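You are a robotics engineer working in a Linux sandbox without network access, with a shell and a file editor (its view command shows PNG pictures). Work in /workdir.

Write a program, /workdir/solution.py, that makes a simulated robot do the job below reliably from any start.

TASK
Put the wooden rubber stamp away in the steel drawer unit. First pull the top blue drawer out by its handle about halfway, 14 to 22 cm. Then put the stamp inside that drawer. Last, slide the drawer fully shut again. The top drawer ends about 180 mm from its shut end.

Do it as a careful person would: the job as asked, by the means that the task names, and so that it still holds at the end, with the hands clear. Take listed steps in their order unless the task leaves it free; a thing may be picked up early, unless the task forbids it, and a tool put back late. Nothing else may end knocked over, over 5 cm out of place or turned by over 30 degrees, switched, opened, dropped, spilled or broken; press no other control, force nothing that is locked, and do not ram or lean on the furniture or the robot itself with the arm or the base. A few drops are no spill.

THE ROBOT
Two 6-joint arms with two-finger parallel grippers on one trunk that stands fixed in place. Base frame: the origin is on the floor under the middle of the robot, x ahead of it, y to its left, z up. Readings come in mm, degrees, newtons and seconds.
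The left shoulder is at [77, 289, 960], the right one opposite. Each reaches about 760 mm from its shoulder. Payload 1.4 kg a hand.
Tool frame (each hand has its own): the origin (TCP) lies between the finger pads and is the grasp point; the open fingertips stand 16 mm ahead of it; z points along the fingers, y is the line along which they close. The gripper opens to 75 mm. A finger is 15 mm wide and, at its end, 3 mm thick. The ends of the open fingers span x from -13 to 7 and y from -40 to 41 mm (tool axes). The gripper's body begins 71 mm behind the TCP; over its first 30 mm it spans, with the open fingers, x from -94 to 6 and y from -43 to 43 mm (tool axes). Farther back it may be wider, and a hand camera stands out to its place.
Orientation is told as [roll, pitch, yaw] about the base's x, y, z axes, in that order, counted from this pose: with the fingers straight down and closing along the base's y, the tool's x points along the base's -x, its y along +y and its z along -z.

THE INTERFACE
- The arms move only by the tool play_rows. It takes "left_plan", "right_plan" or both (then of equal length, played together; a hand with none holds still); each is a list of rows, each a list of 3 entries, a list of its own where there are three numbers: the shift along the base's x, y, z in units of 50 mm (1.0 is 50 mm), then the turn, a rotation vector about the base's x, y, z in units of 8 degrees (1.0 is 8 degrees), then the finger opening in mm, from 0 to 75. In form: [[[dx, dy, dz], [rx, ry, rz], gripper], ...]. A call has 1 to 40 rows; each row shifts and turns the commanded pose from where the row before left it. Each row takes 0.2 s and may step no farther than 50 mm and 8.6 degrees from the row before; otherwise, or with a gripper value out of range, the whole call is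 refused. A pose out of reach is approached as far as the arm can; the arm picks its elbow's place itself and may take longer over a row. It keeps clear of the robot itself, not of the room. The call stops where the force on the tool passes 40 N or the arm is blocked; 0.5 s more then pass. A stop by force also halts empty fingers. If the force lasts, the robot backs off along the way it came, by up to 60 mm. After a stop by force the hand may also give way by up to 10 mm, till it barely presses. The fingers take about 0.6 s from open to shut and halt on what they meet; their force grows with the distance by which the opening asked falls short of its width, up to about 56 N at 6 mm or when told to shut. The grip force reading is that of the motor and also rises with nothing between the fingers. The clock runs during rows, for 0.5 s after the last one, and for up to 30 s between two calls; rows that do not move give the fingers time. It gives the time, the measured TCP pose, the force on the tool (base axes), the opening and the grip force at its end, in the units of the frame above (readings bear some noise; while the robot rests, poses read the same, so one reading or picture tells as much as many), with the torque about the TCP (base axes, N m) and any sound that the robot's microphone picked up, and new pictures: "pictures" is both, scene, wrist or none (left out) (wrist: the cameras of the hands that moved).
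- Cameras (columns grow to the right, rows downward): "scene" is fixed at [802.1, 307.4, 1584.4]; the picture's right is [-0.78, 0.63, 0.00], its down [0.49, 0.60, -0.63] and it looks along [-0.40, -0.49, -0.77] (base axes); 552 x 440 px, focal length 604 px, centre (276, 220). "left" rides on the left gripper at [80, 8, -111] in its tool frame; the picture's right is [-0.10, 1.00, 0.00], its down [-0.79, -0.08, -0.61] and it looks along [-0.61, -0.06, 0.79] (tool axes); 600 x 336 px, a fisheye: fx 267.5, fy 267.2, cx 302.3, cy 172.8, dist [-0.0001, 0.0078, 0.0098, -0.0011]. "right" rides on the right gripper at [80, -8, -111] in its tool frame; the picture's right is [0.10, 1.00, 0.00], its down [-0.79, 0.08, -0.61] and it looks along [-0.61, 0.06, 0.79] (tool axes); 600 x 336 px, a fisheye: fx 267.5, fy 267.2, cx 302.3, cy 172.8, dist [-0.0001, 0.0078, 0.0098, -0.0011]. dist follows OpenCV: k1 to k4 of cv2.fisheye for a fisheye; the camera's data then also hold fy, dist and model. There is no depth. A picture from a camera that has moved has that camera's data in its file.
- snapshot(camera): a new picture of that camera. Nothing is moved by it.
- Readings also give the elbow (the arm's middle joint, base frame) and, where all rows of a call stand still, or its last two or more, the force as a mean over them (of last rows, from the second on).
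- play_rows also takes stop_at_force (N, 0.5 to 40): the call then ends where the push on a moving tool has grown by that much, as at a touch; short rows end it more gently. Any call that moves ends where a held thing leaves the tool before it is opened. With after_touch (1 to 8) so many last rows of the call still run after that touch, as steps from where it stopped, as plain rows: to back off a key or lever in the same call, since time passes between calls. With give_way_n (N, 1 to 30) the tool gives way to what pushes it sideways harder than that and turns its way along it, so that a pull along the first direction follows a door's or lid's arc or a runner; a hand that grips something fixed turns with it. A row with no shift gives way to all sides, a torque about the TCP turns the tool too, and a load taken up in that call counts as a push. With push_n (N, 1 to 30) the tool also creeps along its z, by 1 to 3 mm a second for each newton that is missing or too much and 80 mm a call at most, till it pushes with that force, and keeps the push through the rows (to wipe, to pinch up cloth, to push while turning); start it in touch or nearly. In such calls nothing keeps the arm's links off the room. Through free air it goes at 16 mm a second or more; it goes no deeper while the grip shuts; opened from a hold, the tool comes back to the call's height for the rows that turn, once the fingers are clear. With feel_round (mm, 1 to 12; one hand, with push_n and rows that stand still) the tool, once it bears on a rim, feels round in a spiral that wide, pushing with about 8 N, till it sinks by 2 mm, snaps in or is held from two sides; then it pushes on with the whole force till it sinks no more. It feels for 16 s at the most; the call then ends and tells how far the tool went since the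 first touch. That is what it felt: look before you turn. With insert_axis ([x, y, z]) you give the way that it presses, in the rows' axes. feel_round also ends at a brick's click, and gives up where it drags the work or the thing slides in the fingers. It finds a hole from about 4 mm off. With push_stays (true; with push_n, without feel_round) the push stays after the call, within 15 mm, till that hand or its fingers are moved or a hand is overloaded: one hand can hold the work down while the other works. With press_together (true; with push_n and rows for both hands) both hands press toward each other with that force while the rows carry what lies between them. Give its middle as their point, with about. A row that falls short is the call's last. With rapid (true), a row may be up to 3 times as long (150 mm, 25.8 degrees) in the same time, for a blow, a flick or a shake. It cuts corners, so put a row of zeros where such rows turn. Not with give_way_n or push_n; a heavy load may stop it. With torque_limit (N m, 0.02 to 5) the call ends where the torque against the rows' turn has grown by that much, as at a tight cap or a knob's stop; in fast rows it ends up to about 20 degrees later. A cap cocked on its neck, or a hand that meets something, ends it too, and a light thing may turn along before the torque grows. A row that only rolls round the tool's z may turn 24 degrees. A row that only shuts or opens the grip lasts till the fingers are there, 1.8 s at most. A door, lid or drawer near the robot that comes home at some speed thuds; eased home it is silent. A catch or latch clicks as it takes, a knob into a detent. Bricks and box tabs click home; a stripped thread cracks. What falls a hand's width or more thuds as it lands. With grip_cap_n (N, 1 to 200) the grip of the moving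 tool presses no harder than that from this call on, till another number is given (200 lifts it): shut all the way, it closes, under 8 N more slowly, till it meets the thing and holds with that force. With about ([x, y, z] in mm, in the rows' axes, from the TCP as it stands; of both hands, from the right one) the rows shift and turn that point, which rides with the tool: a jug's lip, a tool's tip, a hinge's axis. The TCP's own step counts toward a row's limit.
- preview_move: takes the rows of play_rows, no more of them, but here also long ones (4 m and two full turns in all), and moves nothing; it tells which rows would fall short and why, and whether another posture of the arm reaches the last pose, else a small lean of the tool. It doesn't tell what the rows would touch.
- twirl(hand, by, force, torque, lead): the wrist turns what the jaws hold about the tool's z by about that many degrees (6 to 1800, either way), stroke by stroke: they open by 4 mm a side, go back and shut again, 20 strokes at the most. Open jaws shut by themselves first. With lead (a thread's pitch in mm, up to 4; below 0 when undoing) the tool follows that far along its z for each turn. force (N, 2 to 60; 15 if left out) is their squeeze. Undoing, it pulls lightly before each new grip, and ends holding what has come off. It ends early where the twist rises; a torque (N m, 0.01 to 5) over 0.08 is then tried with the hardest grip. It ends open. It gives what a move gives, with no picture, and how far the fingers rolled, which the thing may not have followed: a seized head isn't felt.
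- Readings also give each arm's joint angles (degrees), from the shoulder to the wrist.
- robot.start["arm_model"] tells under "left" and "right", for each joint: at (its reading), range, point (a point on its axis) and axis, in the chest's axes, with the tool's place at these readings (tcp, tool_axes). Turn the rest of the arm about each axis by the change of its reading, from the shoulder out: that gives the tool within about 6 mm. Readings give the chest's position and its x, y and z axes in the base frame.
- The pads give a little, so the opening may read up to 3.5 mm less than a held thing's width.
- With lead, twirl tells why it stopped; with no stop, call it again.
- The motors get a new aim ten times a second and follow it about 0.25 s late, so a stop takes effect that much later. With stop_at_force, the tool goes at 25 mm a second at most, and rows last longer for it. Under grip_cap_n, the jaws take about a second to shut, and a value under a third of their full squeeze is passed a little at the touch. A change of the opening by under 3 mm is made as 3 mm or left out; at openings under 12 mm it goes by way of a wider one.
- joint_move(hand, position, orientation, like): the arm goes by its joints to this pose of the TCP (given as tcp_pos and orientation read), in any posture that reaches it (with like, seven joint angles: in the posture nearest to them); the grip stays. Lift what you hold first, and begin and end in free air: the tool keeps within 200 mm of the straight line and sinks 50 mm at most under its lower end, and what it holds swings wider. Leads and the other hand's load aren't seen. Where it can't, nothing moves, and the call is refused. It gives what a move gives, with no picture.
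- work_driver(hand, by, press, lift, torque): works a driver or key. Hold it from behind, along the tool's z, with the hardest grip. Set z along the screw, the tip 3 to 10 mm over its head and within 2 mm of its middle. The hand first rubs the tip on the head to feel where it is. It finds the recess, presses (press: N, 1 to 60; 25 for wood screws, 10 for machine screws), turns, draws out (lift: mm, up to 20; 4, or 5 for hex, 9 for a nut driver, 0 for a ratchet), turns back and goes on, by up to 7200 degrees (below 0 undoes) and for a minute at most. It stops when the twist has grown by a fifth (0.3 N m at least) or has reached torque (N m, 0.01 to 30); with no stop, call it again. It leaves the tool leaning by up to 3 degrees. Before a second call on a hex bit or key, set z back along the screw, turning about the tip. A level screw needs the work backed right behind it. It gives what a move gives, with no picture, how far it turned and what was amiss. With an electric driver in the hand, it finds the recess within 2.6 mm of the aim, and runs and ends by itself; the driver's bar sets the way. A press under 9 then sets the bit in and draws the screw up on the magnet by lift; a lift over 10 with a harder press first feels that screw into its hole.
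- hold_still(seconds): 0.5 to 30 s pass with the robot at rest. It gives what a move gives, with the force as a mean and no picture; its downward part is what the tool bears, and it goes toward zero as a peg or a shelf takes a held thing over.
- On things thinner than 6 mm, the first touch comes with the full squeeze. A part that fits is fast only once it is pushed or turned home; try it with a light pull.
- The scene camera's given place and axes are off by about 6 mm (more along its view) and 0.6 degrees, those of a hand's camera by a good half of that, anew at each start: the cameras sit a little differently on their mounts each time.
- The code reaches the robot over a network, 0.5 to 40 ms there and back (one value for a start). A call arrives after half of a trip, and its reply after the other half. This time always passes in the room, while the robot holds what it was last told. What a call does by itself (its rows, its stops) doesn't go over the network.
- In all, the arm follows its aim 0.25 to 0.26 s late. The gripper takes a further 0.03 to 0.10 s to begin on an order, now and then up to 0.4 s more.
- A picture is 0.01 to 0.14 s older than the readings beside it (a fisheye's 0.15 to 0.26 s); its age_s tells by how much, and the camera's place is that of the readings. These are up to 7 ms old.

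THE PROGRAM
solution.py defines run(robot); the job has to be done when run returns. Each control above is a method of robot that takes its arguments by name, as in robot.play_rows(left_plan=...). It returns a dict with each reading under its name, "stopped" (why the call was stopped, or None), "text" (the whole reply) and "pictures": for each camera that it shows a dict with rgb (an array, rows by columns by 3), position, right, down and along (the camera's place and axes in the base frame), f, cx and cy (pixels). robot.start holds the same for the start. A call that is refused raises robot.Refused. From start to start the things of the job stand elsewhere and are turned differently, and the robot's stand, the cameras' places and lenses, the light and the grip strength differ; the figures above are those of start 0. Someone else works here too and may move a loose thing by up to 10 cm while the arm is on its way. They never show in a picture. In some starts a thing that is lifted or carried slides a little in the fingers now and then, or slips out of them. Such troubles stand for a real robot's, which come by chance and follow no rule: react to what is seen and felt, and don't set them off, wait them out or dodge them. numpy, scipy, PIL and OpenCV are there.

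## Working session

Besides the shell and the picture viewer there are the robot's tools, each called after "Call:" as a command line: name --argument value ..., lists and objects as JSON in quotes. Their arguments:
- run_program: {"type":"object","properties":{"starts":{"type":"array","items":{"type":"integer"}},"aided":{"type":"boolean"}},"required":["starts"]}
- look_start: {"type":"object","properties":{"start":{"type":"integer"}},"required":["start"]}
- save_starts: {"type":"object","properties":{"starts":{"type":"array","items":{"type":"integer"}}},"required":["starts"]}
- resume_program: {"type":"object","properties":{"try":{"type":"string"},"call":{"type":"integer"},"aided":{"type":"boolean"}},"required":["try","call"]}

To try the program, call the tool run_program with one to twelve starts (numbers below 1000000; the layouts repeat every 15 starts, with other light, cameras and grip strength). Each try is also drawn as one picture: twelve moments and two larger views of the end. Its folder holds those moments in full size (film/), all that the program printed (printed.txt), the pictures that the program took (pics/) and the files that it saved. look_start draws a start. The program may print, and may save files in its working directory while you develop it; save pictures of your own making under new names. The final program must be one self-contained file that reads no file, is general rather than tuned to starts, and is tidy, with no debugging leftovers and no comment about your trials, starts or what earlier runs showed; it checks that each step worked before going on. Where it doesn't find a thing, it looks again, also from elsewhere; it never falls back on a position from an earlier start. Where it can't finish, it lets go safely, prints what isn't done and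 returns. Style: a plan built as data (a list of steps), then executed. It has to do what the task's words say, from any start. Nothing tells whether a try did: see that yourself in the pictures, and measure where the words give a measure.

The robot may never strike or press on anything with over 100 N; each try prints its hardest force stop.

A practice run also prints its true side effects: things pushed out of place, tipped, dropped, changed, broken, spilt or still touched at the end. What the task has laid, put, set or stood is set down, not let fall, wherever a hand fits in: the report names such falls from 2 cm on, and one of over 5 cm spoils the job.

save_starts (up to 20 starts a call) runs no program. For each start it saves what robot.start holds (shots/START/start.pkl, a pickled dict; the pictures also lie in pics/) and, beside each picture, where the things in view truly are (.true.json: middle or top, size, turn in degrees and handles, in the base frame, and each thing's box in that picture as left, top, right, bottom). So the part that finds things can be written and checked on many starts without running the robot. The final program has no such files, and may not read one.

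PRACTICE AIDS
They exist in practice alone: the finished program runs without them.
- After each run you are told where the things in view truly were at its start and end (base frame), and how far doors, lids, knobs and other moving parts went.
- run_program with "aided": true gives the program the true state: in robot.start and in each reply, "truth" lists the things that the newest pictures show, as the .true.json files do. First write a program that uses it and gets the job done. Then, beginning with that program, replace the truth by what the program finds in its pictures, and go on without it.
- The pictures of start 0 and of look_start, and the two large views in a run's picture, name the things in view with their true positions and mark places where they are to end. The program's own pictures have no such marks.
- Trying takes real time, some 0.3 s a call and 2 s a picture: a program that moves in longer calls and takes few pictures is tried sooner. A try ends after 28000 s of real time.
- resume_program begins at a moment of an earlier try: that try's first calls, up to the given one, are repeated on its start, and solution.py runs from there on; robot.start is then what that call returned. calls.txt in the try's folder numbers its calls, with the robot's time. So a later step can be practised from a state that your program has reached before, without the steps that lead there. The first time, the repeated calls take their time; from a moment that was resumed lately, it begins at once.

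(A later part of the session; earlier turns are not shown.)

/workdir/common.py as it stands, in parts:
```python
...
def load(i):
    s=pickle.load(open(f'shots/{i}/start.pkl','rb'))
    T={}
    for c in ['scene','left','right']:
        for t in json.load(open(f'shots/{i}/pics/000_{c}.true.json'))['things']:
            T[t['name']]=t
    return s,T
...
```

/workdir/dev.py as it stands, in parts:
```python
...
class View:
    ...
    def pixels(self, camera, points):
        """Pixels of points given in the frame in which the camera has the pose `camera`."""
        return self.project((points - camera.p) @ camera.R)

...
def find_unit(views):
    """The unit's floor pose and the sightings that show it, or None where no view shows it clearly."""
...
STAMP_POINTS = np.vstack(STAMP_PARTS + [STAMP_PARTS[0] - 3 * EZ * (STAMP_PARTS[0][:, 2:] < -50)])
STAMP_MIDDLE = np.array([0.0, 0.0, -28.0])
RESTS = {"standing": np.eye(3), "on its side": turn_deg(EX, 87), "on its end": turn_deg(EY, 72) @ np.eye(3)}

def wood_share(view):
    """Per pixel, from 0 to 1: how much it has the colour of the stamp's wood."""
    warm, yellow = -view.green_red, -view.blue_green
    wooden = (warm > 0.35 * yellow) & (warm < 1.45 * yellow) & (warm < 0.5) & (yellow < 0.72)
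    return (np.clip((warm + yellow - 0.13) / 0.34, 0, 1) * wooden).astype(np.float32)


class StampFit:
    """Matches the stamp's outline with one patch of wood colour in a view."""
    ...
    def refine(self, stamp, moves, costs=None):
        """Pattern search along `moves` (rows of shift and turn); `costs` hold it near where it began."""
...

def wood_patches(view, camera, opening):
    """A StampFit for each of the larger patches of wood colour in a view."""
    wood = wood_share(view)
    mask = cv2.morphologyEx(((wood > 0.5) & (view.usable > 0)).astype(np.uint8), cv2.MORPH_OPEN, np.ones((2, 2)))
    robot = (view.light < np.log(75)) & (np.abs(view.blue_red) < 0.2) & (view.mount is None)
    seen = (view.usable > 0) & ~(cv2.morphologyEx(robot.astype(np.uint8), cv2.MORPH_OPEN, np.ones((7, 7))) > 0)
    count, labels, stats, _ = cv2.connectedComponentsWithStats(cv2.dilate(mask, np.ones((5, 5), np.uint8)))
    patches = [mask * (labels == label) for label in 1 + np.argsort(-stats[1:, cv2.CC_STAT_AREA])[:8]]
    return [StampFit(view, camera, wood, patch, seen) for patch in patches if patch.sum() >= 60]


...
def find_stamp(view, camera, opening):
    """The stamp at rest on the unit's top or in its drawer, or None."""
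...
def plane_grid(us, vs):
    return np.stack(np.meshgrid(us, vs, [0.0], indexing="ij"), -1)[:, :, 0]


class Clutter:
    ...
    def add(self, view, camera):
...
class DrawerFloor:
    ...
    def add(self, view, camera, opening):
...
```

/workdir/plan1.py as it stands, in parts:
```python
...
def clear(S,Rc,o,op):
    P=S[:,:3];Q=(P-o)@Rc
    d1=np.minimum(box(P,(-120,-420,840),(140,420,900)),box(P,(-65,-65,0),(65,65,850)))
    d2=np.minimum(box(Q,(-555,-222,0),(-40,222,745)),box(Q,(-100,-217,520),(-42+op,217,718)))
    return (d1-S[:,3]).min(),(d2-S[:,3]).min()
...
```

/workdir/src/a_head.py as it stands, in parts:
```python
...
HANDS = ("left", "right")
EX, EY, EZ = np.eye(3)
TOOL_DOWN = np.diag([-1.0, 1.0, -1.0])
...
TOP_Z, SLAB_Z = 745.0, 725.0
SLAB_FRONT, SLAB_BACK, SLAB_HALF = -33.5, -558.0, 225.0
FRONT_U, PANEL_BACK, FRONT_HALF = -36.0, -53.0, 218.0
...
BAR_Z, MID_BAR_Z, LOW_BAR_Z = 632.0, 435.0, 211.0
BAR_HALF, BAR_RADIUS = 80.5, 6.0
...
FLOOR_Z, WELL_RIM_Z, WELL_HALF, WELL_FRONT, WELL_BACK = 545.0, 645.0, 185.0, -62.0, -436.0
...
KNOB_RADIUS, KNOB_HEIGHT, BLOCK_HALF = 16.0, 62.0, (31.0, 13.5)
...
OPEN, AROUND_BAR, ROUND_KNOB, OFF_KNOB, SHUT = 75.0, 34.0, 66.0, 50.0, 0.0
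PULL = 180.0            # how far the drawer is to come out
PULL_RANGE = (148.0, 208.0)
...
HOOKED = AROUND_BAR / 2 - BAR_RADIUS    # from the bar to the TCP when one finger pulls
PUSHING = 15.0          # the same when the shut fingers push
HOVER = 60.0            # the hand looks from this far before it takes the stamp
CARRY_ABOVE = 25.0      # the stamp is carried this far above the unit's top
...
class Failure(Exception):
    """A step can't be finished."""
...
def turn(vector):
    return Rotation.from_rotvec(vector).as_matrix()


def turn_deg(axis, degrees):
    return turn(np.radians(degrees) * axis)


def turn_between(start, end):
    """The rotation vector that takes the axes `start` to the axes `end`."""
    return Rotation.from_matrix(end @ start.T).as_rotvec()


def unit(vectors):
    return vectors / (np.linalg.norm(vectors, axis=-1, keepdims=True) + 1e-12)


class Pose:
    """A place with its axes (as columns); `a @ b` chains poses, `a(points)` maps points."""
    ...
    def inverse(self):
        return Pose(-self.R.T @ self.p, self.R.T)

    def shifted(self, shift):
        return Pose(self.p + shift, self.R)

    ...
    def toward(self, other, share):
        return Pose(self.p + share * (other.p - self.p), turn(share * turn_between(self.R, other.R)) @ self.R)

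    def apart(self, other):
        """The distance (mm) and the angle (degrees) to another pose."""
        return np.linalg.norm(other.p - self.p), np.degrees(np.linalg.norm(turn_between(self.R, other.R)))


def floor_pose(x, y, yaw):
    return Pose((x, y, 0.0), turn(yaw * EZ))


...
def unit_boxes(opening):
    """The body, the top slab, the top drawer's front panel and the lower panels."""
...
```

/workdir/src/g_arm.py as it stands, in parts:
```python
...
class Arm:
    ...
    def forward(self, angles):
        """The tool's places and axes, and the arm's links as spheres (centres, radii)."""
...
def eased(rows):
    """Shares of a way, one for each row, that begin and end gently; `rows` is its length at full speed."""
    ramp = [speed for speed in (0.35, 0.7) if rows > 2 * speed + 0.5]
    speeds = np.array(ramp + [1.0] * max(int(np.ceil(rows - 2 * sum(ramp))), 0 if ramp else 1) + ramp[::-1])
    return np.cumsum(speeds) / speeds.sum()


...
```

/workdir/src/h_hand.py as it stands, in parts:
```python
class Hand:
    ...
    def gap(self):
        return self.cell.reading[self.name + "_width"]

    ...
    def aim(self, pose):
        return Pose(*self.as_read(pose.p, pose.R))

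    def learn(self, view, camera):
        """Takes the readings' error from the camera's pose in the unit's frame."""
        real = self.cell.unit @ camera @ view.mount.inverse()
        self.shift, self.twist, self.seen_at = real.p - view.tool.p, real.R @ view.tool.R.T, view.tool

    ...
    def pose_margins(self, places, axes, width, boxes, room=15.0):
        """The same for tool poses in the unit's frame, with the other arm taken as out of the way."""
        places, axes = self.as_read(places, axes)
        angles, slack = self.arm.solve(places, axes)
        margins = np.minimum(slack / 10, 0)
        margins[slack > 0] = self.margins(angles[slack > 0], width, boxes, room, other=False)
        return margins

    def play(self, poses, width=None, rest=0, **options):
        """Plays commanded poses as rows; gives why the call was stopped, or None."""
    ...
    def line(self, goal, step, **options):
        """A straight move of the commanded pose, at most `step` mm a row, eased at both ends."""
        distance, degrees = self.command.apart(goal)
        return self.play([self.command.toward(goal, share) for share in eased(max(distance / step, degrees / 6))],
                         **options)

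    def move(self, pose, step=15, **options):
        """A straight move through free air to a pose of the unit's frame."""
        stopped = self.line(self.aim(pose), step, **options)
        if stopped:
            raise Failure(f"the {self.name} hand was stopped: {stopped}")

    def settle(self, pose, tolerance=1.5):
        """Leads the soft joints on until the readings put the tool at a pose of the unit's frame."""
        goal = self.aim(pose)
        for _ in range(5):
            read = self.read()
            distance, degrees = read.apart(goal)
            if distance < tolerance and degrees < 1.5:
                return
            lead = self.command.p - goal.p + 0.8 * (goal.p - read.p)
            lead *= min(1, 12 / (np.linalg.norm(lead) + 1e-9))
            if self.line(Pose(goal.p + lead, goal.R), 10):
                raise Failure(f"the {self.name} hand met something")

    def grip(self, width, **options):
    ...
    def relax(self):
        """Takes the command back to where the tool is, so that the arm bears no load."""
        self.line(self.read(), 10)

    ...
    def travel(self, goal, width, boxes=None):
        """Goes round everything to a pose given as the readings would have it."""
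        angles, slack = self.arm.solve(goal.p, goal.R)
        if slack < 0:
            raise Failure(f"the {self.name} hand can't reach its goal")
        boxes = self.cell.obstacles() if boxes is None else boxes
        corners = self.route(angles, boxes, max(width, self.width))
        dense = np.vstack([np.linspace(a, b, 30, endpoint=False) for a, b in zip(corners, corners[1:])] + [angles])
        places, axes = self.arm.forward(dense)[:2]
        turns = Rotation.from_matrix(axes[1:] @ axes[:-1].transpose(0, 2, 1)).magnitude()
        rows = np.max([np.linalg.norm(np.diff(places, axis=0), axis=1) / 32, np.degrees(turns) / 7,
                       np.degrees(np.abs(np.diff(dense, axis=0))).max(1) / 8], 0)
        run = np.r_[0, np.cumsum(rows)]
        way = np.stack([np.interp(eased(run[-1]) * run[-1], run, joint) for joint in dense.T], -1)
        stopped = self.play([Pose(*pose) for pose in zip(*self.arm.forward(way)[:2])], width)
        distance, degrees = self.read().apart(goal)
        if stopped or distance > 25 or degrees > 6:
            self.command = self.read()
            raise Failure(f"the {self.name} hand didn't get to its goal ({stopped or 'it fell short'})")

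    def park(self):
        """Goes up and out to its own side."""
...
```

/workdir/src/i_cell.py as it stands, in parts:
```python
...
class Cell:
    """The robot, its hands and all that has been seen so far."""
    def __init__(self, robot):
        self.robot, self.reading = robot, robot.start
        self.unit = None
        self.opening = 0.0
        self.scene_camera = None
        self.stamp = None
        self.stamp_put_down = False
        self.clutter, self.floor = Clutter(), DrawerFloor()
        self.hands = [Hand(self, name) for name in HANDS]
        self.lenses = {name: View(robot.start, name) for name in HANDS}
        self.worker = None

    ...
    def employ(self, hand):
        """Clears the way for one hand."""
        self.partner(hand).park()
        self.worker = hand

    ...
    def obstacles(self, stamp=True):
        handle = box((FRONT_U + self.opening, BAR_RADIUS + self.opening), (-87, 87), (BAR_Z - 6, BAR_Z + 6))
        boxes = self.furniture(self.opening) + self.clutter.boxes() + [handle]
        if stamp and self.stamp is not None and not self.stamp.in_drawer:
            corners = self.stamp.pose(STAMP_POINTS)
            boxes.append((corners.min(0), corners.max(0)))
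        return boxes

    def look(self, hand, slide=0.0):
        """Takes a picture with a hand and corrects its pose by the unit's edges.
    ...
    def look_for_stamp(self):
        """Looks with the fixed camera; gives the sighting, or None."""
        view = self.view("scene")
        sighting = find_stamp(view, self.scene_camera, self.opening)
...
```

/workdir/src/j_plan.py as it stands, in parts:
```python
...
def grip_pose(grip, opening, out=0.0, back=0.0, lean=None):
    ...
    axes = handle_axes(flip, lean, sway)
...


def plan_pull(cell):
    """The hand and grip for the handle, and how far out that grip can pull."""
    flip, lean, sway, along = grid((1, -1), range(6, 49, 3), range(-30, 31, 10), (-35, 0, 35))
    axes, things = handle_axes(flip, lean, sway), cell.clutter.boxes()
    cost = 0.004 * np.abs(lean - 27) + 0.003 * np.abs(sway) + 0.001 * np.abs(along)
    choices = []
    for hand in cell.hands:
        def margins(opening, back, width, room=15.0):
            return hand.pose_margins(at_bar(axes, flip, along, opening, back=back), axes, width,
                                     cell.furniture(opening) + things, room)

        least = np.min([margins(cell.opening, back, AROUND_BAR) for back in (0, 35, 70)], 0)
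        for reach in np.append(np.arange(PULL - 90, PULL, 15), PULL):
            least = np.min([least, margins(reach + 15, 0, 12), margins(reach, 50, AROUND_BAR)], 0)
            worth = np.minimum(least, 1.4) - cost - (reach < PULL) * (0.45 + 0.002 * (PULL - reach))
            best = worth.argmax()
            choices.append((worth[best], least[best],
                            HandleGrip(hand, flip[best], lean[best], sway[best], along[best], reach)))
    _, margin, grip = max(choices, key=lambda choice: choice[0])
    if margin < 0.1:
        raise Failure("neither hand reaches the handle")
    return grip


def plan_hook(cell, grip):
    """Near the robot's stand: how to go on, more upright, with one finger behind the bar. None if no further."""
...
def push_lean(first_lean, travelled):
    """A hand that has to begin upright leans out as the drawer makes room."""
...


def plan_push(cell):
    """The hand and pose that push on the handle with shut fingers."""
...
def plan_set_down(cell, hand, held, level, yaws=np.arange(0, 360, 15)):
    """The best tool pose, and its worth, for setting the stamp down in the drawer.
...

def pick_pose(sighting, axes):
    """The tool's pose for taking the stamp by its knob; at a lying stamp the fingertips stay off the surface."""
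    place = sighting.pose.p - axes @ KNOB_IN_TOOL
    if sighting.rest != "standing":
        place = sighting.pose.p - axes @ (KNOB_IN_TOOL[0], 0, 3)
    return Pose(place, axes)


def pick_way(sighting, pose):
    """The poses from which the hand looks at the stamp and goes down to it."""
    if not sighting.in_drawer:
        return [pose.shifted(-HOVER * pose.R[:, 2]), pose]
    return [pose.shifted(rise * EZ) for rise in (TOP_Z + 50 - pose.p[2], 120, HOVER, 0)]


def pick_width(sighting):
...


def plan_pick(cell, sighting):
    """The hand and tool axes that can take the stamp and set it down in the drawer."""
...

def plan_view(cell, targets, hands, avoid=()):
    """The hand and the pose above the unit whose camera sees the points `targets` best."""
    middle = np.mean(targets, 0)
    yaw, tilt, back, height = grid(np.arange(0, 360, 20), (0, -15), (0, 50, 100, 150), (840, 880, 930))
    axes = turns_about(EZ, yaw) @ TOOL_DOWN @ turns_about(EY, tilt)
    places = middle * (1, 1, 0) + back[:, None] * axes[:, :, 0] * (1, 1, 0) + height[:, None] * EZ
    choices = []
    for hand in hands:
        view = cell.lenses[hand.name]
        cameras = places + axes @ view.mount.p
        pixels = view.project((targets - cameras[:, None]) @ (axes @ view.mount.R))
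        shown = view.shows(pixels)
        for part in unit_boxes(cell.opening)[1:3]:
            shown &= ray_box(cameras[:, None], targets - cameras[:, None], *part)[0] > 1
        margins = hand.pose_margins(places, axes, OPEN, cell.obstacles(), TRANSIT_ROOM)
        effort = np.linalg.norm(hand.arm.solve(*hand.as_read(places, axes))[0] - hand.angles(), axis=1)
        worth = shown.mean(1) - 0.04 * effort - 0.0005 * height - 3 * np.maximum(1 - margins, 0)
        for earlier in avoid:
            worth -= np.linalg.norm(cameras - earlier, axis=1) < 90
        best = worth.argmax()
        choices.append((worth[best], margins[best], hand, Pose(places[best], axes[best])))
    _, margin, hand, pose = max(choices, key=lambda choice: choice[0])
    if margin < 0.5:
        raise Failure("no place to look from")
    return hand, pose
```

```bash
cd /workdir && cat lib0.py && sed -n '/^def run/,$p' solution.py && cat common.py dbg.py mont.py && ls runs runs/007_start9 && cat runs/007_start9/printed.txt | head -80
```

```text
import numpy as np,pickle
from scipy.spatial.transform import Rotation as Ro
R0=np.diag([-1.,1,-1])
np.set_printoptions(precision=1,suppress=True,linewidth=170)
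def rot(v): return Ro.from_rotvec(v).as_matrix()
def pose(r,h): return np.array(r[h+'_tcp_pos']),Ro.from_euler('xyz',r[h+'_orientation'],degrees=True).as_matrix()@R0
def gr(Rc,al,be,fl):
    y=np.array([fl,0,0.]);z=np.array([0,0,-1.]);B=np.stack([np.cross(y,z),y,z],1)
    return Rc@rot(np.radians([0,al,0]))@B@rot(np.radians([0,be,0]))
def rows(p,R,p1,R1,g,n):
    return [[((p1-p)/50/n).tolist(),(np.degrees(Ro.from_matrix(R1@R.T).as_rotvec())/8/n).tolist(),g]]*n
class B:
    def __init__(s,robot):
        s.robot=robot;s.r=robot.start;s.cmd={h:pose(s.r,h) for h in('left','right')};s.log=[robot.start]
    def go(s,h,p,R,g,step=30,**k):
        p0,Q=s.cmd[h];p=np.array(p,float)
        n=int(max(1,np.ceil(np.linalg.norm(p-p0)/step),np.ceil(np.degrees(Ro.from_matrix(R@Q.T).magnitude())/7)))
        s.r=r=s.robot.play_rows(**{h+'_plan':rows(p0,Q,p,R,g,n)},**k);s.cmd[h]=(p,R)
        pm,Rm=pose(r,h)
        print(len(s.log),h,'t',r['clock'],'cmd',p,'err',pm-p,np.degrees(Ro.from_matrix(Rm@R.T).as_rotvec()),'F',r[h+'_force'],'w',r[h+'_width'],r[h+'_grip_force'],r['stopped'],[t['now'] for t in r.get('truth',[]) if t['name']=='top drawer' and 'now' in t],[l for l in r['text'].split('\n') if not l.startswith(('left','right','chest','clock'))])
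        s.log.append(r);pickle.dump(s.log,open('log.pkl','wb'))
        return r
def run(robot):
    b=B(robot);s=robot.start
    d=[t for t in s['truth'] if t['name']=='top drawer'][0]
    u=np.array(d['axis'],float);u/=np.linalg.norm(u);Rc=np.stack([u,np.cross([0,0,1],u),[0,0,1]],1);H=np.array(d['handles'][0])
    v=Rc[:,1];Z=np.array([0,0,1.])
    b.go('right',[300,-400,1000],R0,75)
    h='left';G=gr(Rc,20,0,1);H=H-v*20
    b.go(h,H+u*90+Z*260,G,75,pictures='both')
    b.go(h,H+u*70+Z*130,G,75,pictures='both')
    b.go(h,H-G[:,2]*60,G,40,pictures='both')
    b.go(h,H+G[:,2]*3,G,40,step=15,pictures='both')
    b.go(h,H+G[:,2]*3,G,0,pictures='both')
    H=H+G[:,2]*3
    for k in(20,60,120,200):
        b.go(h,H+u*k,G,0,step=15,pictures='both' if k>100 else 'none')
    H=H+u*182
    b.go(h,H,G,40,pictures='both')
    b.go(h,H-G[:,2]*50,G,40,pictures='both')
    b.go(h,H+u*20+Z*150,G,75,pictures='both')
    b.go(h,H-u*110+Z*260,gr(Rc,0,0,1),75,pictures='both')
    b.go(h,H-u*125+Z*130,gr(Rc,0,0,1),75,pictures='both')
    b.go(h,H-u*110+Z*260,gr(Rc,0,0,1),75)
    b.go(h,H-u*110+Z*260,R0,75,pictures='both')

import pickle,json,numpy as np,cv2
from mont import mont
def load(i):
    s=pickle.load(open(f'shots/{i}/start.pkl','rb'))
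    T={}
    for c in ['scene','left','right']:
        for t in json.load(open(f'shots/{i}/pics/000_{c}.true.json'))['things']:
            T[t['name']]=t
    return s,T
def cabframe(T):
    d=T['top drawer'];u=np.array(d['axis'],float);u/=np.linalg.norm(u)
    h=np.array(d['handles'][0],float)-u*d['now'];z=np.array([0,0,1.])
    R=np.stack([u,np.cross(z,u),z],1)
    return R,np.array([h[0],h[1],0])
def proj(p,P):
    R=np.stack([p['right'],p['down'],p['along']])
    Q=(P-np.array(p['position']))@R.T
    if p.get('model')=='fisheye':
        r=np.hypot(Q[...,0],Q[...,1])+1e-9;th=np.arctan2(r,Q[...,2]);k=p['dist']
        td=th*(1+k[0]*th**2+k[1]*th**4+k[2]*th**6+k[3]*th**8)
        return np.stack([p['cx']+p['f']*td*Q[...,0]/r,p['cy']+p['fy']*td*Q[...,1]/r],-1)
    return np.stack([p['cx']+p['f']*Q[...,0]/Q[...,2],p['cy']+p['f']*Q[...,1]/Q[...,2]],-1)
def rect(p,P):
    uv=proj(p,P).astype(np.float32)
    return cv2.remap(np.ascontiguousarray(p['rgb'][:,:,::-1]),uv[...,0],uv[...,1],cv2.INTER_CUBIC)
from common import *
import dev
from dev import *
np.set_printoptions(precision=1,suppress=True,linewidth=170)
def cabpose(T):
    R,o=cabframe(T)
    a=np.round(np.arctan2(R[1,0],R[0,0])/(np.pi/4))*np.pi/4
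    return floor_pose(o[0],o[1],a)
def truth(r):
    return {t['name']:t for t in r['truth'] if 'centre' in t}
def draw(view,cam,op,txt='',k=1):
    im=np.clip(view.rgb[:,:,::-1],0,255).astype(np.uint8).copy()
    im[view.usable==0]=im[view.usable==0]//2+np.array([40,0,40],np.uint8)
    im=cv2.resize(im,None,fx=k,fy=k,interpolation=cv2.INTER_CUBIC)
    e=EdgePoints(view,cam,op,6)
    for p,kd in zip(e.pixels,e.kind):
        cv2.circle(im,tuple(np.round(((p+.5)*k-.5)*4).astype(int)),4,[(0,0,255),(0,255,255),(255,0,255)][kd],-1,8,2)
    cv2.putText(im,txt,(5,20),0,0.6,(0,255,255),2)
    return im
import pickle,sys,numpy as np,cv2
def mont(ims,n):
    h=max(i.shape[0] for i in ims);w=max(i.shape[1] for i in ims)
    rows=(len(ims)+n-1)//n
    M=np.zeros((rows*h,n*w,3),np.uint8)
    for k,i in enumerate(ims):
        M[k//n*h:k//n*h+i.shape[0],k%n*w:k%n*w+i.shape[1]]=i
    return M
if __name__=='__main__':
  for c in ['scene','left','right']:
    ims=[]
    for i in range(15):
        s=pickle.load(open(f'shots/{i}/start.pkl','rb'))
        im=s['pictures'][c]['rgb'][:,:,::-1].copy()
        cv2.putText(im,str(i),(5,25),0,0.9,(0,255,255),2)
        ims.append(im)
    cv2.imwrite(f'm_{c}_a.png',mont(ims[:9],3));cv2.imwrite(f'm_{c}_b.png',mont(ims[9:],3))
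runs:
002_start17
003_start6
004_start6
005_start9
006_start9
007_start9

runs/007_start9:
calls.txt
film
film.png
log.pkl
pics
printed.txt
solution.py
1 right t 2.3 cmd [ 300. -400. 1000.] err [ 2.4  2.8 -1.5] [ 0.1  0.1 -0.1] F [-4.3, 2.3, -3.4] w 75.1 0.1 None [0.0] []
2 left t 4.5 cmd [386.5 107.8 892. ] err [ 0.1 -0.9  4.1] [ 0.2 -0.4 -0.3] F [2.4, -1.3, 2.2] w 75.1 0.1 None [0.0] []
3 left t 6.0 cmd [400.6  93.6 762. ] err [0.1 0.5 3.4] [-0.1 -0.2 -0.3] F [-1.7, 1.2, 1.0] w 75.1 0.0 None [0.0] []
4 left t 7.1 cmd [435.6  58.7 688.4] err [-2.2  1.3  4.8] [-0.4 -0.2 -0.4] F [-5.6, 2.6, 4.1] w 40.1 0.0 None [0.0] []
5 left t 8.7 cmd [450.9  43.4 629.2] err [-1.9  1.9  3.7] [-0.2 -0.1 -0.5] F [-2.4, 2.1, 3.4] w 40.1 0.0 None [0.0] []
6 left t 9.8 cmd [450.9  43.4 629.2] err [-0.3  0.4  4.8] [-0.9  0.3  1.3] F [-2.3, 1.9, 2.5] w 11.9 55.5 None [0.3] []
7 left t 10.8 cmd [436.7  57.6 629.2] err [ 14.7 -10.8   5. ] [-2.4 -2.4  2. ] F [5.6, -4.7, 0.4] w 11.9 55.3 None [0.7] []
8 left t 11.9 cmd [408.4  85.8 629.2] err [ 15.7 -11.7   4.6] [-2.6 -2.7  2.1] F [3.0, -5.0, 0.1] w 11.9 54.9 None [38.9] []
9 left t 13.4 cmd [366.  128.3 629.2] err [12.8 -9.4  4.6] [-2.4 -2.1  2. ] F [2.0, -5.2, 0.2] w 11.9 54.8 None [102.5] []
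10 left t 15.2 cmd [309.4 184.8 629.2] err [10.4 -9.8  4.3] [-2.2 -1.3  1.9] F [1.8, -5.7, 0.5] w 11.9 54.6 None [180.8] []
11 left t 16.4 cmd [322.2 172.1 629.2] err [-2.5 -0.1  0.7] [-0.7  0.1  0.7] F [-1.1, 1.4, -2.0] w 39.8 0.2 None [180.9] []
12 left t 17.4 cmd [310.1 184.2 676.2] err [-1.5 -3.1 -1.8] [-0.1 -0.   0. ] F [1.6, -1.1, -3.5] w 39.8 0.0 None [180.9] []
13 left t 18.7 cmd [308.  186.3 779.2] err [-3.8 -1.3 -4.5] [0.1 0.8 0.2] F [0.4, -1.6, -4.2] w 74.8 0.1 None [180.9] []
14 left t 20.5 cmd [400.   94.3 889.2] err [-2.9  3.1  2.3] [-0.4 -0.3 -0.2] F [-6.7, 4.3, -0.6] w 74.8 0.1 None [180.9] []
15 left t 22.0 cmd [410.6  83.7 759.2] err [ 2.1 -0.6  4.1] [-0.6 -0.6 -0.2] F [-3.8, 2.4, 2.4] w 74.8 0.1 None [180.9] []
16 left t 23.6 cmd [400.   94.3 889.2] err [-2.1 -0.2 -6.1] [ 0.1  0.8 -0. ] F [4.8, -1.5, -3.0] w 74.8 0.0 None [180.9] []
17 left t 25.5 cmd [400.   94.3 889.2] err [1.  2.5 2.7] [-0.3 -0.3  0.2] F [-4.3, 3.1, -0.6] w 74.8 0.1 None [180.9] []
```

View /workdir/start0/pics/000_scene.png

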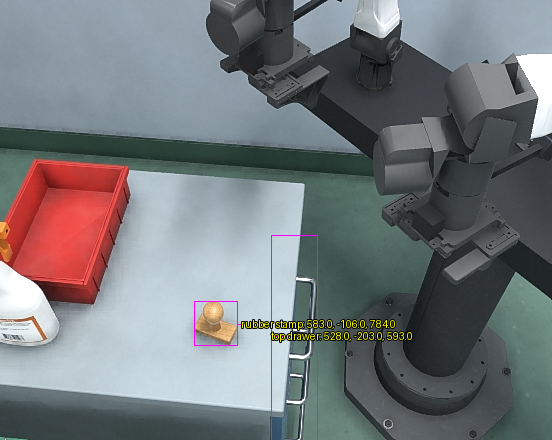

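```bash
cd /workdir && python - <<'E'
import re
def sub(f,a,b):
    s=open(f).read(); assert s.count(a)==1,(f,a,s.count(a)); open(f,'w').write(s.replace(a,b))
sub('src/e_stamp.py',' @ np.eye(3)}','}')
sub('src/e_stamp.py','def wood_patches(view, camera, opening):','def wood_patches(view, camera):')
sub('src/e_stamp.py','wood_patches(view, camera, opening):\n        for','wood_patches(view, camera):\n        for')
sub('src/i_cell.py','        self.stamp_put_down = False\n','')
sub('src/h_hand.py','''        """Leads the soft joints on until the readings put the tool at a pose of the unit's frame."""
        goal = self.aim(pose)
        for _ in range(5):
            read = self.read()
            distance, degrees = read.apart(goal)
            if distance < tolerance and degrees < 1.5:
                return
            lead = self.command.p - goal.p + 0.8 * (goal.p - read.p)
            lead *= min(1, 12 / (np.linalg.norm(lead) + 1e-9))
            if self.line(Pose(goal.p + lead, goal.R), 10):
                raise Failure(f"the {self.name} hand met something")
''','''        """Leads the soft joints on until the readings put the tool at a pose of the unit's frame."""
        goal = self.aim(pose)
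        for _ in range(5):
            read = self.read()
            distance, degrees = read.apart(goal)
            if distance < tolerance and degrees < 1.5:
                return
            lead = self.command.p - read.p - 0.2 * (goal.p - read.p) * (distance < 12)
            lead *= min(1, 11 / (np.linalg.norm(lead) + 1e-9))
            self.check(self.line(Pose(goal.p + lead, goal.R), 14))
''')
sub('src/h_hand.py','''        stopped = self.line(self.aim(pose), step, **options)
        if stopped:
            raise Failure(f"the {self.name} hand was stopped: {stopped}")
''','''        self.check(self.line(self.aim(pose), step, **options))

    def check(self, stopped):
        """After a move through free air: fails if the hand was stopped or is far from its command."""
        distance, degrees = self.read().apart(self.command)
        if stopped or distance > 22 or degrees > 6:
            self.command = self.read()
            raise Failure(f"the {self.name} hand didn't get there ({stopped or 'it fell short'})")
''')
sub('src/h_hand.py','''        stopped = self.play([Pose(*pose) for pose in zip(*self.arm.forward(way)[:2])], width)
        distance, degrees = self.read().apart(goal)
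        if stopped or distance > 25 or degrees > 6:
            self.command = self.read()
            raise Failure(f"the {self.name} hand didn't get to its goal ({stopped or 'it fell short'})")
''','''        self.check(self.play([Pose(*pose) for pose in zip(*self.arm.forward(way)[:2])], width))
''')
s=open('src/e_stamp.py').read()
s=s.rstrip('\n')+'''


def follow_stamp(view, camera, guess):
    """The stamp's pose near where it is expected, whether it rests or is held, and the overlap with the picture."""
    wood, near = wood_share(view), np.zeros(view.usable.shape, np.uint8)
    cv2.fillConvexPoly(near, cv2.convexHull(view.pixels(camera, guess(STAMP_POINTS)).astype(np.int32)), 1)
    patch = (wood > 0.5) * view.usable * cv2.dilate(near, np.ones((51, 51), np.uint8))
    if patch.sum() < 200:
        return guess, 0.0
    across = unit(np.cross(guess.p - camera.p, camera.R[:, 1]))
    shifts = np.array([across, unit(np.cross(across, guess.p - camera.p)), unit(guess.p - camera.p)])
    moves = np.block([[3 * shifts, np.zeros((3, 3))], [np.zeros((3, 3)), 0.1 * guess.R.T]])
    return StampFit(view, camera, wood, patch, view.usable).refine(guess, moves, (0, 0, 0.004, 0.003, 0.003, 0.001))


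'''
open('src/e_stamp.py','w').write(s)
s=open('src/j_plan.py').read()
s=s.replace('''def pick_pose(sighting, axes):''','''def plan_carry(cell, hand, goal):
    """Tool poses on a clear way to `goal` that keeps the stamp level, and over the unit or its drawer."""
    start, shares = hand.pose(), np.linspace(0, 1, 30)[:, None]
    swing = goal.R @ start.R.T
    yaw = np.arctan2(swing[1, 0] - swing[0, 1], swing[0, 0] + swing[1, 1])
    tilts = turn(shares * turn_between(turn(yaw * EZ) @ start.R, goal.R))
    boxes = unit_boxes(cell.opening) + cell.clutter.boxes(cautious=True)
    ways = []
    for way_round, bend, rise, lateness in itertools.product((0, 1), (0, -1, 1), (0, 150), (1, 2.5, 0.5)):
        bulge = (goal.p - start.p) * (bend, -bend, 0) / 2 + rise * EZ
        places = start.p + shares * (goal.p - start.p) + 2 * shares * (1 - shares) * bulge
        axes = tilts @ turn(shares ** lateness * (yaw - way_round * np.sign(yaw) * 2 * np.pi) * EZ) @ start.R
        margin = hand.pose_margins(places, axes, hand.gap(), boxes)[2:-2].min()
        overhang = np.max((np.abs(places[:, 1]) - WELL_HALF + 40) * (places[:, 0] > SLAB_FRONT - 30), initial=0)
        cost = 0.1 * way_round + 0.05 * abs(bend) + 0.003 * rise + 0.02 * (lateness != 1) + 0.01 * overhang
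        ways.append((min(margin, 1.2) - cost, margin, places, axes))
    _, margin, places, axes = max(ways, key=lambda way: way[0])
    if margin < -0.2:
        raise Failure("no clear way from the stamp to the drawer")
    return [Pose(*pose) for pose in zip(places, axes)]


def pick_pose(sighting, axes):''')
open('src/j_plan.py','w').write(s)
sub('src/h_hand.py','''    def check(self, stopped):''','''    def follow(self, poses, step=18):
        """A move through free air along poses of the unit's frame."""
        way = [self.command] + [self.aim(pose) for pose in poses[1:]]
        run = np.cumsum([0] + [max(np.divide(a.apart(b), (step, 6))) + 1e-6 for a, b in zip(way, way[1:])])
        marks = np.interp(eased(run[-1]) * run[-1], run, np.arange(len(way)))
        legs = np.minimum(marks.astype(int), len(way) - 2)
        self.check(self.play([way[leg].toward(way[leg + 1], mark - leg) for leg, mark in zip(legs, marks)]))

    def check(self, stopped):''')
E
cat > src/k_job.py <<'E'
# ---------------------------------------------------------------- looking

def survey(cell):
    """Finds the unit and what stands on it; where it isn't seen, the hands look from other places."""
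    for yaw, tilt in ((None, None), (0, 20), (35, 15), (-35, 15)):
        if yaw is not None:
            for hand in cell.hands:
                hand.line(Pose((*hand.command.p[:2], 1070), hand.command.R), 25)
                axes = turn_deg(EZ, yaw) @ turn_deg(EY, -tilt) @ TOOL_DOWN
                hand.line(Pose((330, 0.75 * hand.arm.base[1], 1070), axes), 25, rest=1)
        views = [cell.view(camera) for camera in ("scene",) + HANDS]
        found = find_unit(views)
        if found:
            break
    else:
        raise Failure("the drawer unit isn't seen")
    cell.unit, sightings = found
    cameras = {view.name: camera for view, camera, _ in sightings}
    cell.scene_camera = cameras.get("scene", cell.unit.inverse() @ views[0].camera)
    cell.clutter.add(views[0], cell.scene_camera)
    for hand, view in zip(cell.hands, views[1:]):
        if hand.name in cameras:
            hand.learn(view, cameras[hand.name])
            cell.clutter.add(view, cameras[hand.name])
    cell.stamp = find_stamp(views[0], cell.scene_camera, cell.opening)


def drawer_floor(cell):
    """Points on the part of the drawer's floor that is out."""
    us = np.linspace(SLAB_FRONT + 30, max(WELL_FRONT + cell.opening - 20, SLAB_FRONT + 40), 3)
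    return plane_grid(us, np.linspace(-165, 165, 7)).reshape(-1, 3) + FLOOR_Z * EZ


def unit_top(back):
    """Points on the unit's top, from its front edge to `back`."""
    return plane_grid(np.linspace(back, SLAB_FRONT, 4), np.linspace(-200, 200, 5)).reshape(-1, 3) + TOP_Z * EZ


def look_over(cell, targets, avoid=(), slide=0.0):
    """Takes a hand to where it sees the points `targets`, and looks."""
    hand, pose = plan_view(cell, targets, avoid)
    cell.employ(hand)
    hand.travel(hand.aim(pose), OPEN)
    return cell.look(hand, slide)


def locate_stamp(cell):
    """Finds the stamp with the fixed camera, or else with a hand from one place after another."""
    cell.stamp, places = cell.look_for_stamp(), []
    for targets in (unit_top(-330), drawer_floor(cell), unit_top(-450), drawer_floor(cell), unit_top(-250)):
        if cell.stamp:
            return
        view, camera, _ = look_over(cell, targets, places)
        places.append(camera.p)
        cell.stamp = find_stamp(view, camera, cell.opening)
    if not cell.stamp:
        raise Failure("the stamp isn't seen on the unit or in its drawer")


# ---------------------------------------------------------------- the drawer

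def approach_handle(cell, grip, width, out=0.0):
    """Brings the fingers down to the handle in stages, with a look before each."""
    hand = grip.hand
    cell.employ(hand)
    high = grip_pose(grip, cell.opening, out, back=125)
    roomy = hand.pose_margins(high.p[None], high.R[None], width, cell.obstacles(), 20.0)[0] > 0.8
    hand.travel(hand.aim(grip_pose(grip, cell.opening, out, back=125 if roomy else 70)), width)
    seen = False
    for back in (70, 35)[not roomy:] + (0,):
        seen |= cell.look(hand, slide=3.0 * (cell.opening > 0))[2]
        if back == 0 and not seen:
            raise Failure("the handle isn't seen")
        hand.settle(grip_pose(grip, cell.opening, out, back), 1.5 if back == 0 else 3.0)


def draw_drawer(cell, hand, target, offset):
    """Leads the hand along the runners; the handle is `offset` mm behind the TCP while the arm bears no load."""
    outward = cell.unit.R[:, 0]
    for _ in range(4):
        missing = target - cell.opening
        if abs(missing) < 4:
            break
        before = cell.opening
        stopped = hand.line(hand.command.shifted(missing * outward), 14)
        cell.opening = max(0.0, hand.pose().p[0] - offset - STRETCH * np.sign(missing))
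        if stopped or (abs(missing) > 35 and abs(cell.opening - before) < 5):
            raise Failure(f"the drawer doesn't move ({stopped or 'the hand stays behind'})")
    hand.relax()


def open_drawer(cell):
    grip = plan_pull(cell)
    hand = grip.hand
    approach_handle(cell, grip, AROUND_BAR)
    hand.grip(SHUT)
    if abs(hand.gap() - 2 * BAR_RADIUS) > 4:
        raise Failure("the fingers missed the handle")
    offset = hand.pose().p[0] - cell.opening
    draw_drawer(cell, hand, grip.reach, offset)
    if abs(hand.gap() - 2 * BAR_RADIUS) > 4:
        raise Failure("the handle slipped from the fingers")
    hand.grip(AROUND_BAR)
    hook = plan_hook(cell, grip) if grip.reach < PULL else None
    if hook:
        cell.look(hand, slide=4.0)
        hand.move(grip_pose(hook, cell.opening, out=HOOKED), 5)
        draw_drawer(cell, hand, hook.reach, HOOKED)
        hand.line(hand.command.shifted(-5 * cell.unit.R[:, 0]), 5)
    back_off(cell, hand)


def drawer_is_half_out(cell):
    """Measures the opening from above, and notes what lies in the drawer."""
    places = []
    for _ in range(3):
        view, camera, found = look_over(cell, drawer_floor(cell), places, slide=10.0 + 30.0 * len(places))
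        places.append(camera.p)
        if found:
            cell.floor.add(view, camera, cell.opening)
            return PULL_RANGE[0] < cell.opening < PULL_RANGE[1]
    return False


def shut_drawer(cell):
    """Pushes on the handle with shut fingers, eases the drawer home and presses till the hand stalls."""
    push, first = plan_push(cell), cell.opening
    hand = push.hand
    approach_handle(cell, push, SHUT, out=PUSHING + 8)
    way = [grip_pose(push, opening, PUSHING, lean=push_lean(push.lean, first - opening))
           for opening in np.linspace(first + 8, 0, 12)]
    stopped = hand.play([hand.aim(way[0].toward(way[0], 0))])
    stopped = stopped or hand.trace(way, 13)
    for _ in range(8):
        if stopped:
            break
        before = hand.pose().p[0]
        stopped = hand.line(hand.command.shifted(-9 * cell.unit.R[:, 0]), 4)
        if before - hand.pose().p[0] < 3:
            break
    cell.opening = float(np.clip(hand.pose().p[0] - PUSHING + STRETCH, 0, first))
    hand.line(hand.read().shifted(14 * cell.unit.R[:, 0]), 8)
    back_off(cell, hand)


def drawer_is_shut(cell):
    front = np.array([(0, v, z) for v in (-150, 0, 150) for z in (BAR_Z, TOP_Z)], float)
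    found, places = cell.look(cell.worker, slide=8.0)[2], []
    while not found and len(places) < 2:
        _, camera, found = look_over(cell, front + 20 * EX, places, slide=30.0)
        places.append(camera.p)
    return found and cell.opening < 5


# ---------------------------------------------------------------- the stamp

def reach_stamp(cell):
    """Brings a hand round the knob, with a look before each stage; None if the stamp is no longer there."""
    hand, axes = plan_pick(cell, cell.stamp)
    cell.employ(hand)
    stages = pick_way(cell.stamp, pick_pose(cell.stamp, axes))
    hand.travel(hand.aim(stages[0]), pick_width(cell.stamp))
    for stage in range(1, len(stages)):
        view, camera, _ = cell.look(hand)
        expected, cell.stamp = cell.stamp, find_stamp(view, camera, cell.opening)
        if not cell.stamp or cell.stamp.rest != expected.rest or cell.stamp.pose.apart(expected.pose)[0] > 18:
            return None
        hand.settle(pick_way(cell.stamp, pick_pose(cell.stamp, axes))[stage], 2.0)
    view, camera, _ = cell.look(hand)
    pose, overlap = follow_stamp(view, camera, cell.stamp.pose)
    if overlap < 0.6 or pose.apart(cell.stamp.pose)[0] > 14:
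        cell.stamp = None
        return None
    cell.stamp = cell.stamp._replace(pose=pose)
    hand.settle(pick_pose(cell.stamp, axes), 2.0)
    return hand


def take_stamp(cell):
    """Grips the stamp by its knob; gives the hand that holds it."""
    cell.stamp = None
    for _ in range(5):
        if not cell.stamp:
            locate_stamp(cell)
        hand = reach_stamp(cell)
        if hand:
            hand.grip(SHUT)
            if holds_knob(hand):
                hand.held = hand.pose().inverse() @ cell.stamp.pose
                return hand
            cell.stamp = None
        back_off(cell, cell.worker)
    raise Failure("the stamp couldn't be gripped")


def holds_knob(hand):
    return 2 * KNOB_RADIUS - 9 < hand.gap() < 2 * KNOB_RADIUS + 4


def watch_stamp(cell, hand):
    """Corrects the hand's pose, and notes how the stamp sits in the fingers now."""
    view, camera, _ = cell.look(hand)
    tool = hand.pose()
    pose, overlap = follow_stamp(view, camera, tool @ hand.held)
    if overlap > 0.6:
        hand.held = tool.inverse() @ pose
    if hand.gap() < 8:
        raise Failure("the stamp slipped from the fingers")


def lower_onto(hand, support_z):
    """Lowers the held stamp till it bears on a level surface, and takes the load off the arm."""
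    def height():
        return (hand.pose() @ hand.held)(STAMP_POINTS)[:, 2].min() - support_z

    if height() > 16:
        hand.line(hand.command.shifted((10 - height()) * EZ), 12)
    for _ in range(3):
        before = height()
        stopped = hand.line(hand.command.shifted(-(max(before, 0) + 4) * EZ), 4)
        if stopped or height() < -3 or before - height() < 1.5:
            break
    hand.relax()
    hand.held = None


def stow_stamp(cell):
    hand = take_stamp(cell)
    level = hand.pose().R
    hand.move(hand.pose().shifted((TOP_Z + CARRY_ABOVE + 5 - cell.stamp.pose(STAMP_POINTS)[:, 2].min()) * EZ), 10)
    cell.stamp = None
    watch_stamp(cell, hand)
    goal, _, margin = plan_set_down(cell, hand, hand.held, level)
    if margin < 0:
        raise Failure("no room for the hand in the drawer")
    hand.follow(plan_carry(cell, hand, goal.shifted((TOP_Z + CARRY_ABOVE - FLOOR_Z) * EZ)))
    for rise in (150, 80, 25):
        watch_stamp(cell, hand)
        hand.settle(goal.shifted(rise * EZ), 4.0)
    watch_stamp(cell, hand)
    lower_onto(hand, FLOOR_Z)
    back_off(cell, hand)


def stamp_is_in_drawer(cell):
    view, camera, _ = cell.look(cell.worker)
    cell.stamp = find_stamp(view, camera, cell.opening)
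    if not cell.stamp:
        locate_stamp(cell)
    return cell.stamp.in_drawer


# ---------------------------------------------------------------- letting go

def back_off(cell, hand):
    """Opens the fingers and draws them clear of the handle or the stamp."""
    pose = hand.pose()
    at_handle = pose.p[0] > cell.opening + FRONT_U
    inside = not at_handle and pose.p[0] > SLAB_FRONT
    clear_z = BAR_Z + 60 if at_handle else TOP_Z + (60 if inside else 115)
    if pose.p[2] > clear_z - 10:
        return
    width = AROUND_BAR if at_handle else OFF_KNOB if inside else ROUND_KNOB
    if hand.width < width and hand.gap() > 5:
        hand.grip(width)
    way = pose.R[:, 2] / pose.R[2, 2] if at_handle else EZ
    hand.line(hand.read().shifted(cell.unit.R @ way * (clear_z - pose.p[2])), 16)


def let_go(cell):
    """Sets a held stamp down on what is under it, and draws the hand clear."""
    hand = cell.worker
    if hand is None:
        return
    if hand.held is not None and hand.gap() > 8:
        middle = (hand.pose() @ hand.held)(STAMP_MIDDLE)
        if SLAB_FRONT - 40 < middle[0] < SLAB_FRONT + 40 and middle[2] > TOP_Z:
            hand.line(hand.command.shifted((SLAB_FRONT - 45 - middle[0]) * cell.unit.R[:, 0]), 12)
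        lower_onto(hand, TOP_Z if hand.pose().p[0] < SLAB_FRONT else FLOOR_Z)
    hand.held = None
    hand.relax()
    back_off(cell, hand)


def clear_hands(cell):
    for hand in cell.hands:
        hand.park()


# ---------------------------------------------------------------- the plan

Step = collections.namedtuple("Step", "goal act check tries")

PLAN = [
    Step("find the drawer unit", survey, lambda cell: cell.unit is not None, 1),
    Step("pull the top drawer half out", open_drawer, drawer_is_half_out, 4),
    Step("put the stamp in the drawer", stow_stamp, stamp_is_in_drawer, 6),
    Step("slide the drawer shut", shut_drawer, drawer_is_shut, 3),
    Step("take the hands clear", clear_hands, lambda cell: all(hand.parked for hand in cell.hands), 2),
]


def carry_out(cell, step):
    """Tries a step till its check passes; after a failure the hand lets go first."""
    for _ in range(step.tries):
        try:
            try:
                step.act(cell)
            except (Failure, cell.robot.Refused) as trouble:
                print(f"{step.goal}: {trouble}")
                let_go(cell)
            if step.check(cell):
                return True
        except (Failure, cell.robot.Refused) as trouble:
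            print(f"{step.goal}: {trouble}")
    return False


def run(robot):
    cell = Cell(robot)
    for index, step in enumerate(PLAN):
        if not carry_out(cell, step):
            print("Not done: " + "; ".join(left.goal for left in PLAN[index:]) + ".")
            return
    print("The stamp is in the top drawer, and the drawer is shut.")
E
python - <<'E'
def sub(f,a,b):
    s=open(f).read(); assert s.count(a)==1,(f,a,s.count(a)); open(f,'w').write(s.replace(a,b))
sub('src/k_job.py','''    stopped = hand.play([hand.aim(way[0].toward(way[0], 0))])
    stopped = stopped or hand.trace(way, 13)
''','''    stopped = hand.trace(way, 13)
''')
sub('src/k_job.py','hand.follow(plan_carry(cell, hand, goal.shifted((TOP_Z + CARRY_ABOVE - FLOOR_Z) * EZ)))','hand.check(hand.trace(plan_carry(cell, hand, goal.shifted((TOP_Z + CARRY_ABOVE - FLOOR_Z) * EZ)), 18))')
sub('src/h_hand.py','''    def follow(self, poses, step=18):
        """A move through free air along poses of the unit's frame."""''','''    def trace(self, poses, step):
        """A move along poses of the unit's frame, the first of which is where the hand is."""''')
sub('src/h_hand.py','self.check(self.play([way[leg].toward(way[leg + 1], mark - leg) for leg, mark in zip(legs, marks)]))','return self.play([way[leg].toward(way[leg + 1], mark - leg) for leg, mark in zip(legs, marks)])')
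sub('src/j_plan.py','def plan_view(cell, targets, hands, avoid=()):','def plan_view(cell, targets, avoid=()):')
sub('src/j_plan.py','    for hand in hands:\n        view = cell.lenses','    for hand in cell.hands:\n        view = cell.lenses')
sub('src/j_plan.py','worth = shown.mean(1) - 0.04 * effort','worth = shown.mean(1) + 0.2 * (hand is cell.worker) - 0.04 * effort')
sub('src/j_plan.py','''        return [pose.shifted(-HOVER * pose.R[:, 2]), pose]''','''        return [pose.shifted(-back * pose.R[:, 2]) for back in (HOVER, 36, 0)]''')
sub('src/a_head.py','HOVER = 60.0 ','HOVER = 75.0 ')
sub('src/a_head.py','PUSHING = 15.0 ','STRETCH = 5.0           # the readings run this far ahead of a hand that moves the drawer\nPUSHING = 15.0 ')
E
cat > z_dev.py <<'E'


# ======================= development instrumentation (not part of the final program)
import pickle as _pk, time as _tm, traceback as _tb, builtins as _bi
np.set_printoptions(precision=1, suppress=True, linewidth=170)
_LOG, _EV, _F = [], [], open("trace.txt", "w") if False else None
def _say(*a):
    global _F
    if _F is None: _F = open("trace.txt", "w")
    _bi.print(*a, file=_F, flush=True)
def print(*a):
    _bi.print(*a); _say("PRINT", *a)
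class _Spy:
    def __init__(s, robot):
        s._r, s.start, s.Refused = robot, robot.start, robot.Refused
        _LOG.append(("start", {}, robot.start))
    def __getattr__(s, name):
        f = getattr(s._r, name)
        def call(**k):
            r = f(**k); _LOG.append((name, k, r)); return r
        return call
def _true(name):
    for _, _, r in _LOG[::-1][:1]:
        for t in r.get("truth", []):
            if t["name"] == name and "centre" in t: return t
def _trueunit():
    d = [t for t in _LOG[0][2].get("truth", []) if t["name"] == "top drawer" and "axis" in t]
    if not d: return None
    d = d[0]; a = np.round(np.arctan2(d["axis"][1], d["axis"][0]) / (np.pi / 4)) * np.pi / 4
    return floor_pose(d["handles"][0][0], d["handles"][0][1], a)
def _wrap(owner, name, after):
    f = getattr(owner, name) if not isinstance(owner, dict) else owner[name]
    def g(*a, **k):
        t = _tm.process_time(); r = f(*a, **k); after(r, _tm.process_time() - t, *a, **k); return r
    if isinstance(owner, dict): owner[name] = g
    else: setattr(owner, name, g)
def _play(r, dt, h, poses, *a, **k):
    rd = h.read(); R = h.cell.reading
    U = h.cell.unit.R if h.cell.unit else np.eye(3)
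    d = _true("top drawer")
    extra = [l for l in R["text"].split("\n") if l and not l.startswith(("left_", "right_", "chest", "clock"))]
    _say(len(_LOG) - 1, h.name[0], "t%.1f" % R["clock"], "at", h.pose().p if h.cell.unit else rd.p, "lag", (rd.p - h.command.p) @ U, "%.1fd" % rd.apart(h.command)[1],
         "F", np.array(R[h.name + "_force"]) @ U, "w", R[h.name + "_width"], "op", d and d.get("now"), r or "", extra or "")
_wrap(Hand, "play", _play)
def _solve(r, dt, fit, camera, opening, *a, **k):
    global _last; _last = r
_wrap(UnitFit, "solve", _solve)
def _look(r, dt, c, h, slide=0.0):
    d = _true("top drawer")
    _EV.append(("look", len(_LOG) - 1, h.name, r[1].p, r[1].R, c.opening, r[2]))
    _say("  LOOK", len(_LOG) - 1, r[2], "n%.0f s%.2f" % _last[2:], "op %.1f" % c.opening, "true", d and d.get("now"), "shift", h.shift @ c.unit.R,
         "twist", np.degrees(Rotation.from_matrix(h.twist).as_rotvec()) @ c.unit.R, "%.1fs" % dt)
_wrap(Cell, "look", _look)
def _truestamp():
    t, U = _true("rubber stamp"), _trueunit()
    return t and U and U.inverse()(t["centre"])
def _mid(p):
    c = p(STAMP_POINTS); return (c.min(0) + c.max(0)) / 2
def _fs(r, dt, view, *a):
    _EV.append(("stamp", len(_LOG) - 1, view.name, r and (r.pose.p, r.pose.R)))
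    _say("  STAMP", view.name, r and (_mid(r.pose), r.rest, r.in_drawer, round(float(r.overlap), 2), round(r.share_seen, 2)), "true", _truestamp(), "%.1fs" % dt)
_wrap(globals(), "find_stamp", _fs)
def _fo(r, dt, view, camera, guess):
    tool = camera @ view.mount.inverse(); held = tool.inverse() @ r[0]
    _EV.append(("stamp", len(_LOG) - 1, view.name, (r[0].p, r[0].R)))
    _say("  FOLLOW", _mid(r[0]), "ov %.2f" % r[1], "in tool", held.p, "tilt %.1f" % np.degrees(np.arccos(r[0].R[2, 2])), "true", _truestamp(), "%.1fs" % dt)
_wrap(globals(), "follow_stamp", _fo)
def _short(r):
    if isinstance(r, Hand): return r.name
    if isinstance(r, Pose): return (r.p, "z", r.R[:, 2].round(2).tolist(), "x", r.R[:, 0].round(2).tolist())
    if isinstance(r, np.ndarray) and r.shape == (3, 3): return ("z", r[:, 2].round(2).tolist(), "x", r[:, 0].round(2).tolist())
    if isinstance(r, tuple): return [_short(x) for x in r]
    if isinstance(r, list): return len(r)
    return round(float(r), 2) if isinstance(r, (float, np.floating, np.integer)) else r
for _n in [n for n in list(globals()) if n.startswith("plan_")]:
    _wrap(globals(), _n, lambda r, dt, *a, _n=_n, **k: None if _n == "plan_set_down" and len(a) > 4 else _say("  " + _n, _short(r), "%.1fs" % dt))
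_wrap(Hand, "route", lambda r, dt, *a, **k: _say("  route %.1fs" % dt))
def _fu(r, dt, *a):
    U = _trueunit()
    _say("  UNIT", r and (r[0].p, [(v.name, round(w, 2)) for v, _, w in r[1]]), "err", r and U and np.array(r[0].apart(U)), "%.1fs" % dt)
_wrap(globals(), "find_unit", _fu)
_run = run
def run(robot):
    try:
        _run(_Spy(robot))
    except Exception:
        print(_tb.format_exc()[-900:])
    _pk.dump((_LOG, _EV), open("log.pkl", "wb"))
E
cat > build.sh <<'E'
#!/bin/bash
cd /workdir; cat src/[a-z]_*.py > dev.py
if [ "$1" = dev ]; then cat dev.py z_dev.py > solution.py; fi
if [ "$1" = final ]; then cp dev.py solution.py; fi
E
./build.sh dev && python -c "import solution" && python -m pyflakes dev.py; tail -c 300 src/g_arm.py; head -c 100 src/h_hand.py
```

```text
d_distance(points):
    """How far points are from the robot's own platform, column and mast."""
    return np.min([box_distance(points, *part) for part in (
        box((-110, 150), (-430, 430), (785, 850)), box((-70, 70), (-70, 70), (0, 800)),
        box((-90, 0), (-40, 40), (850, 1600)))], 0)


class Hand:
    """One arm: its commanded pose, how far its readings are off, and its moves."""
   
python3.13: No module named pyflakes
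```

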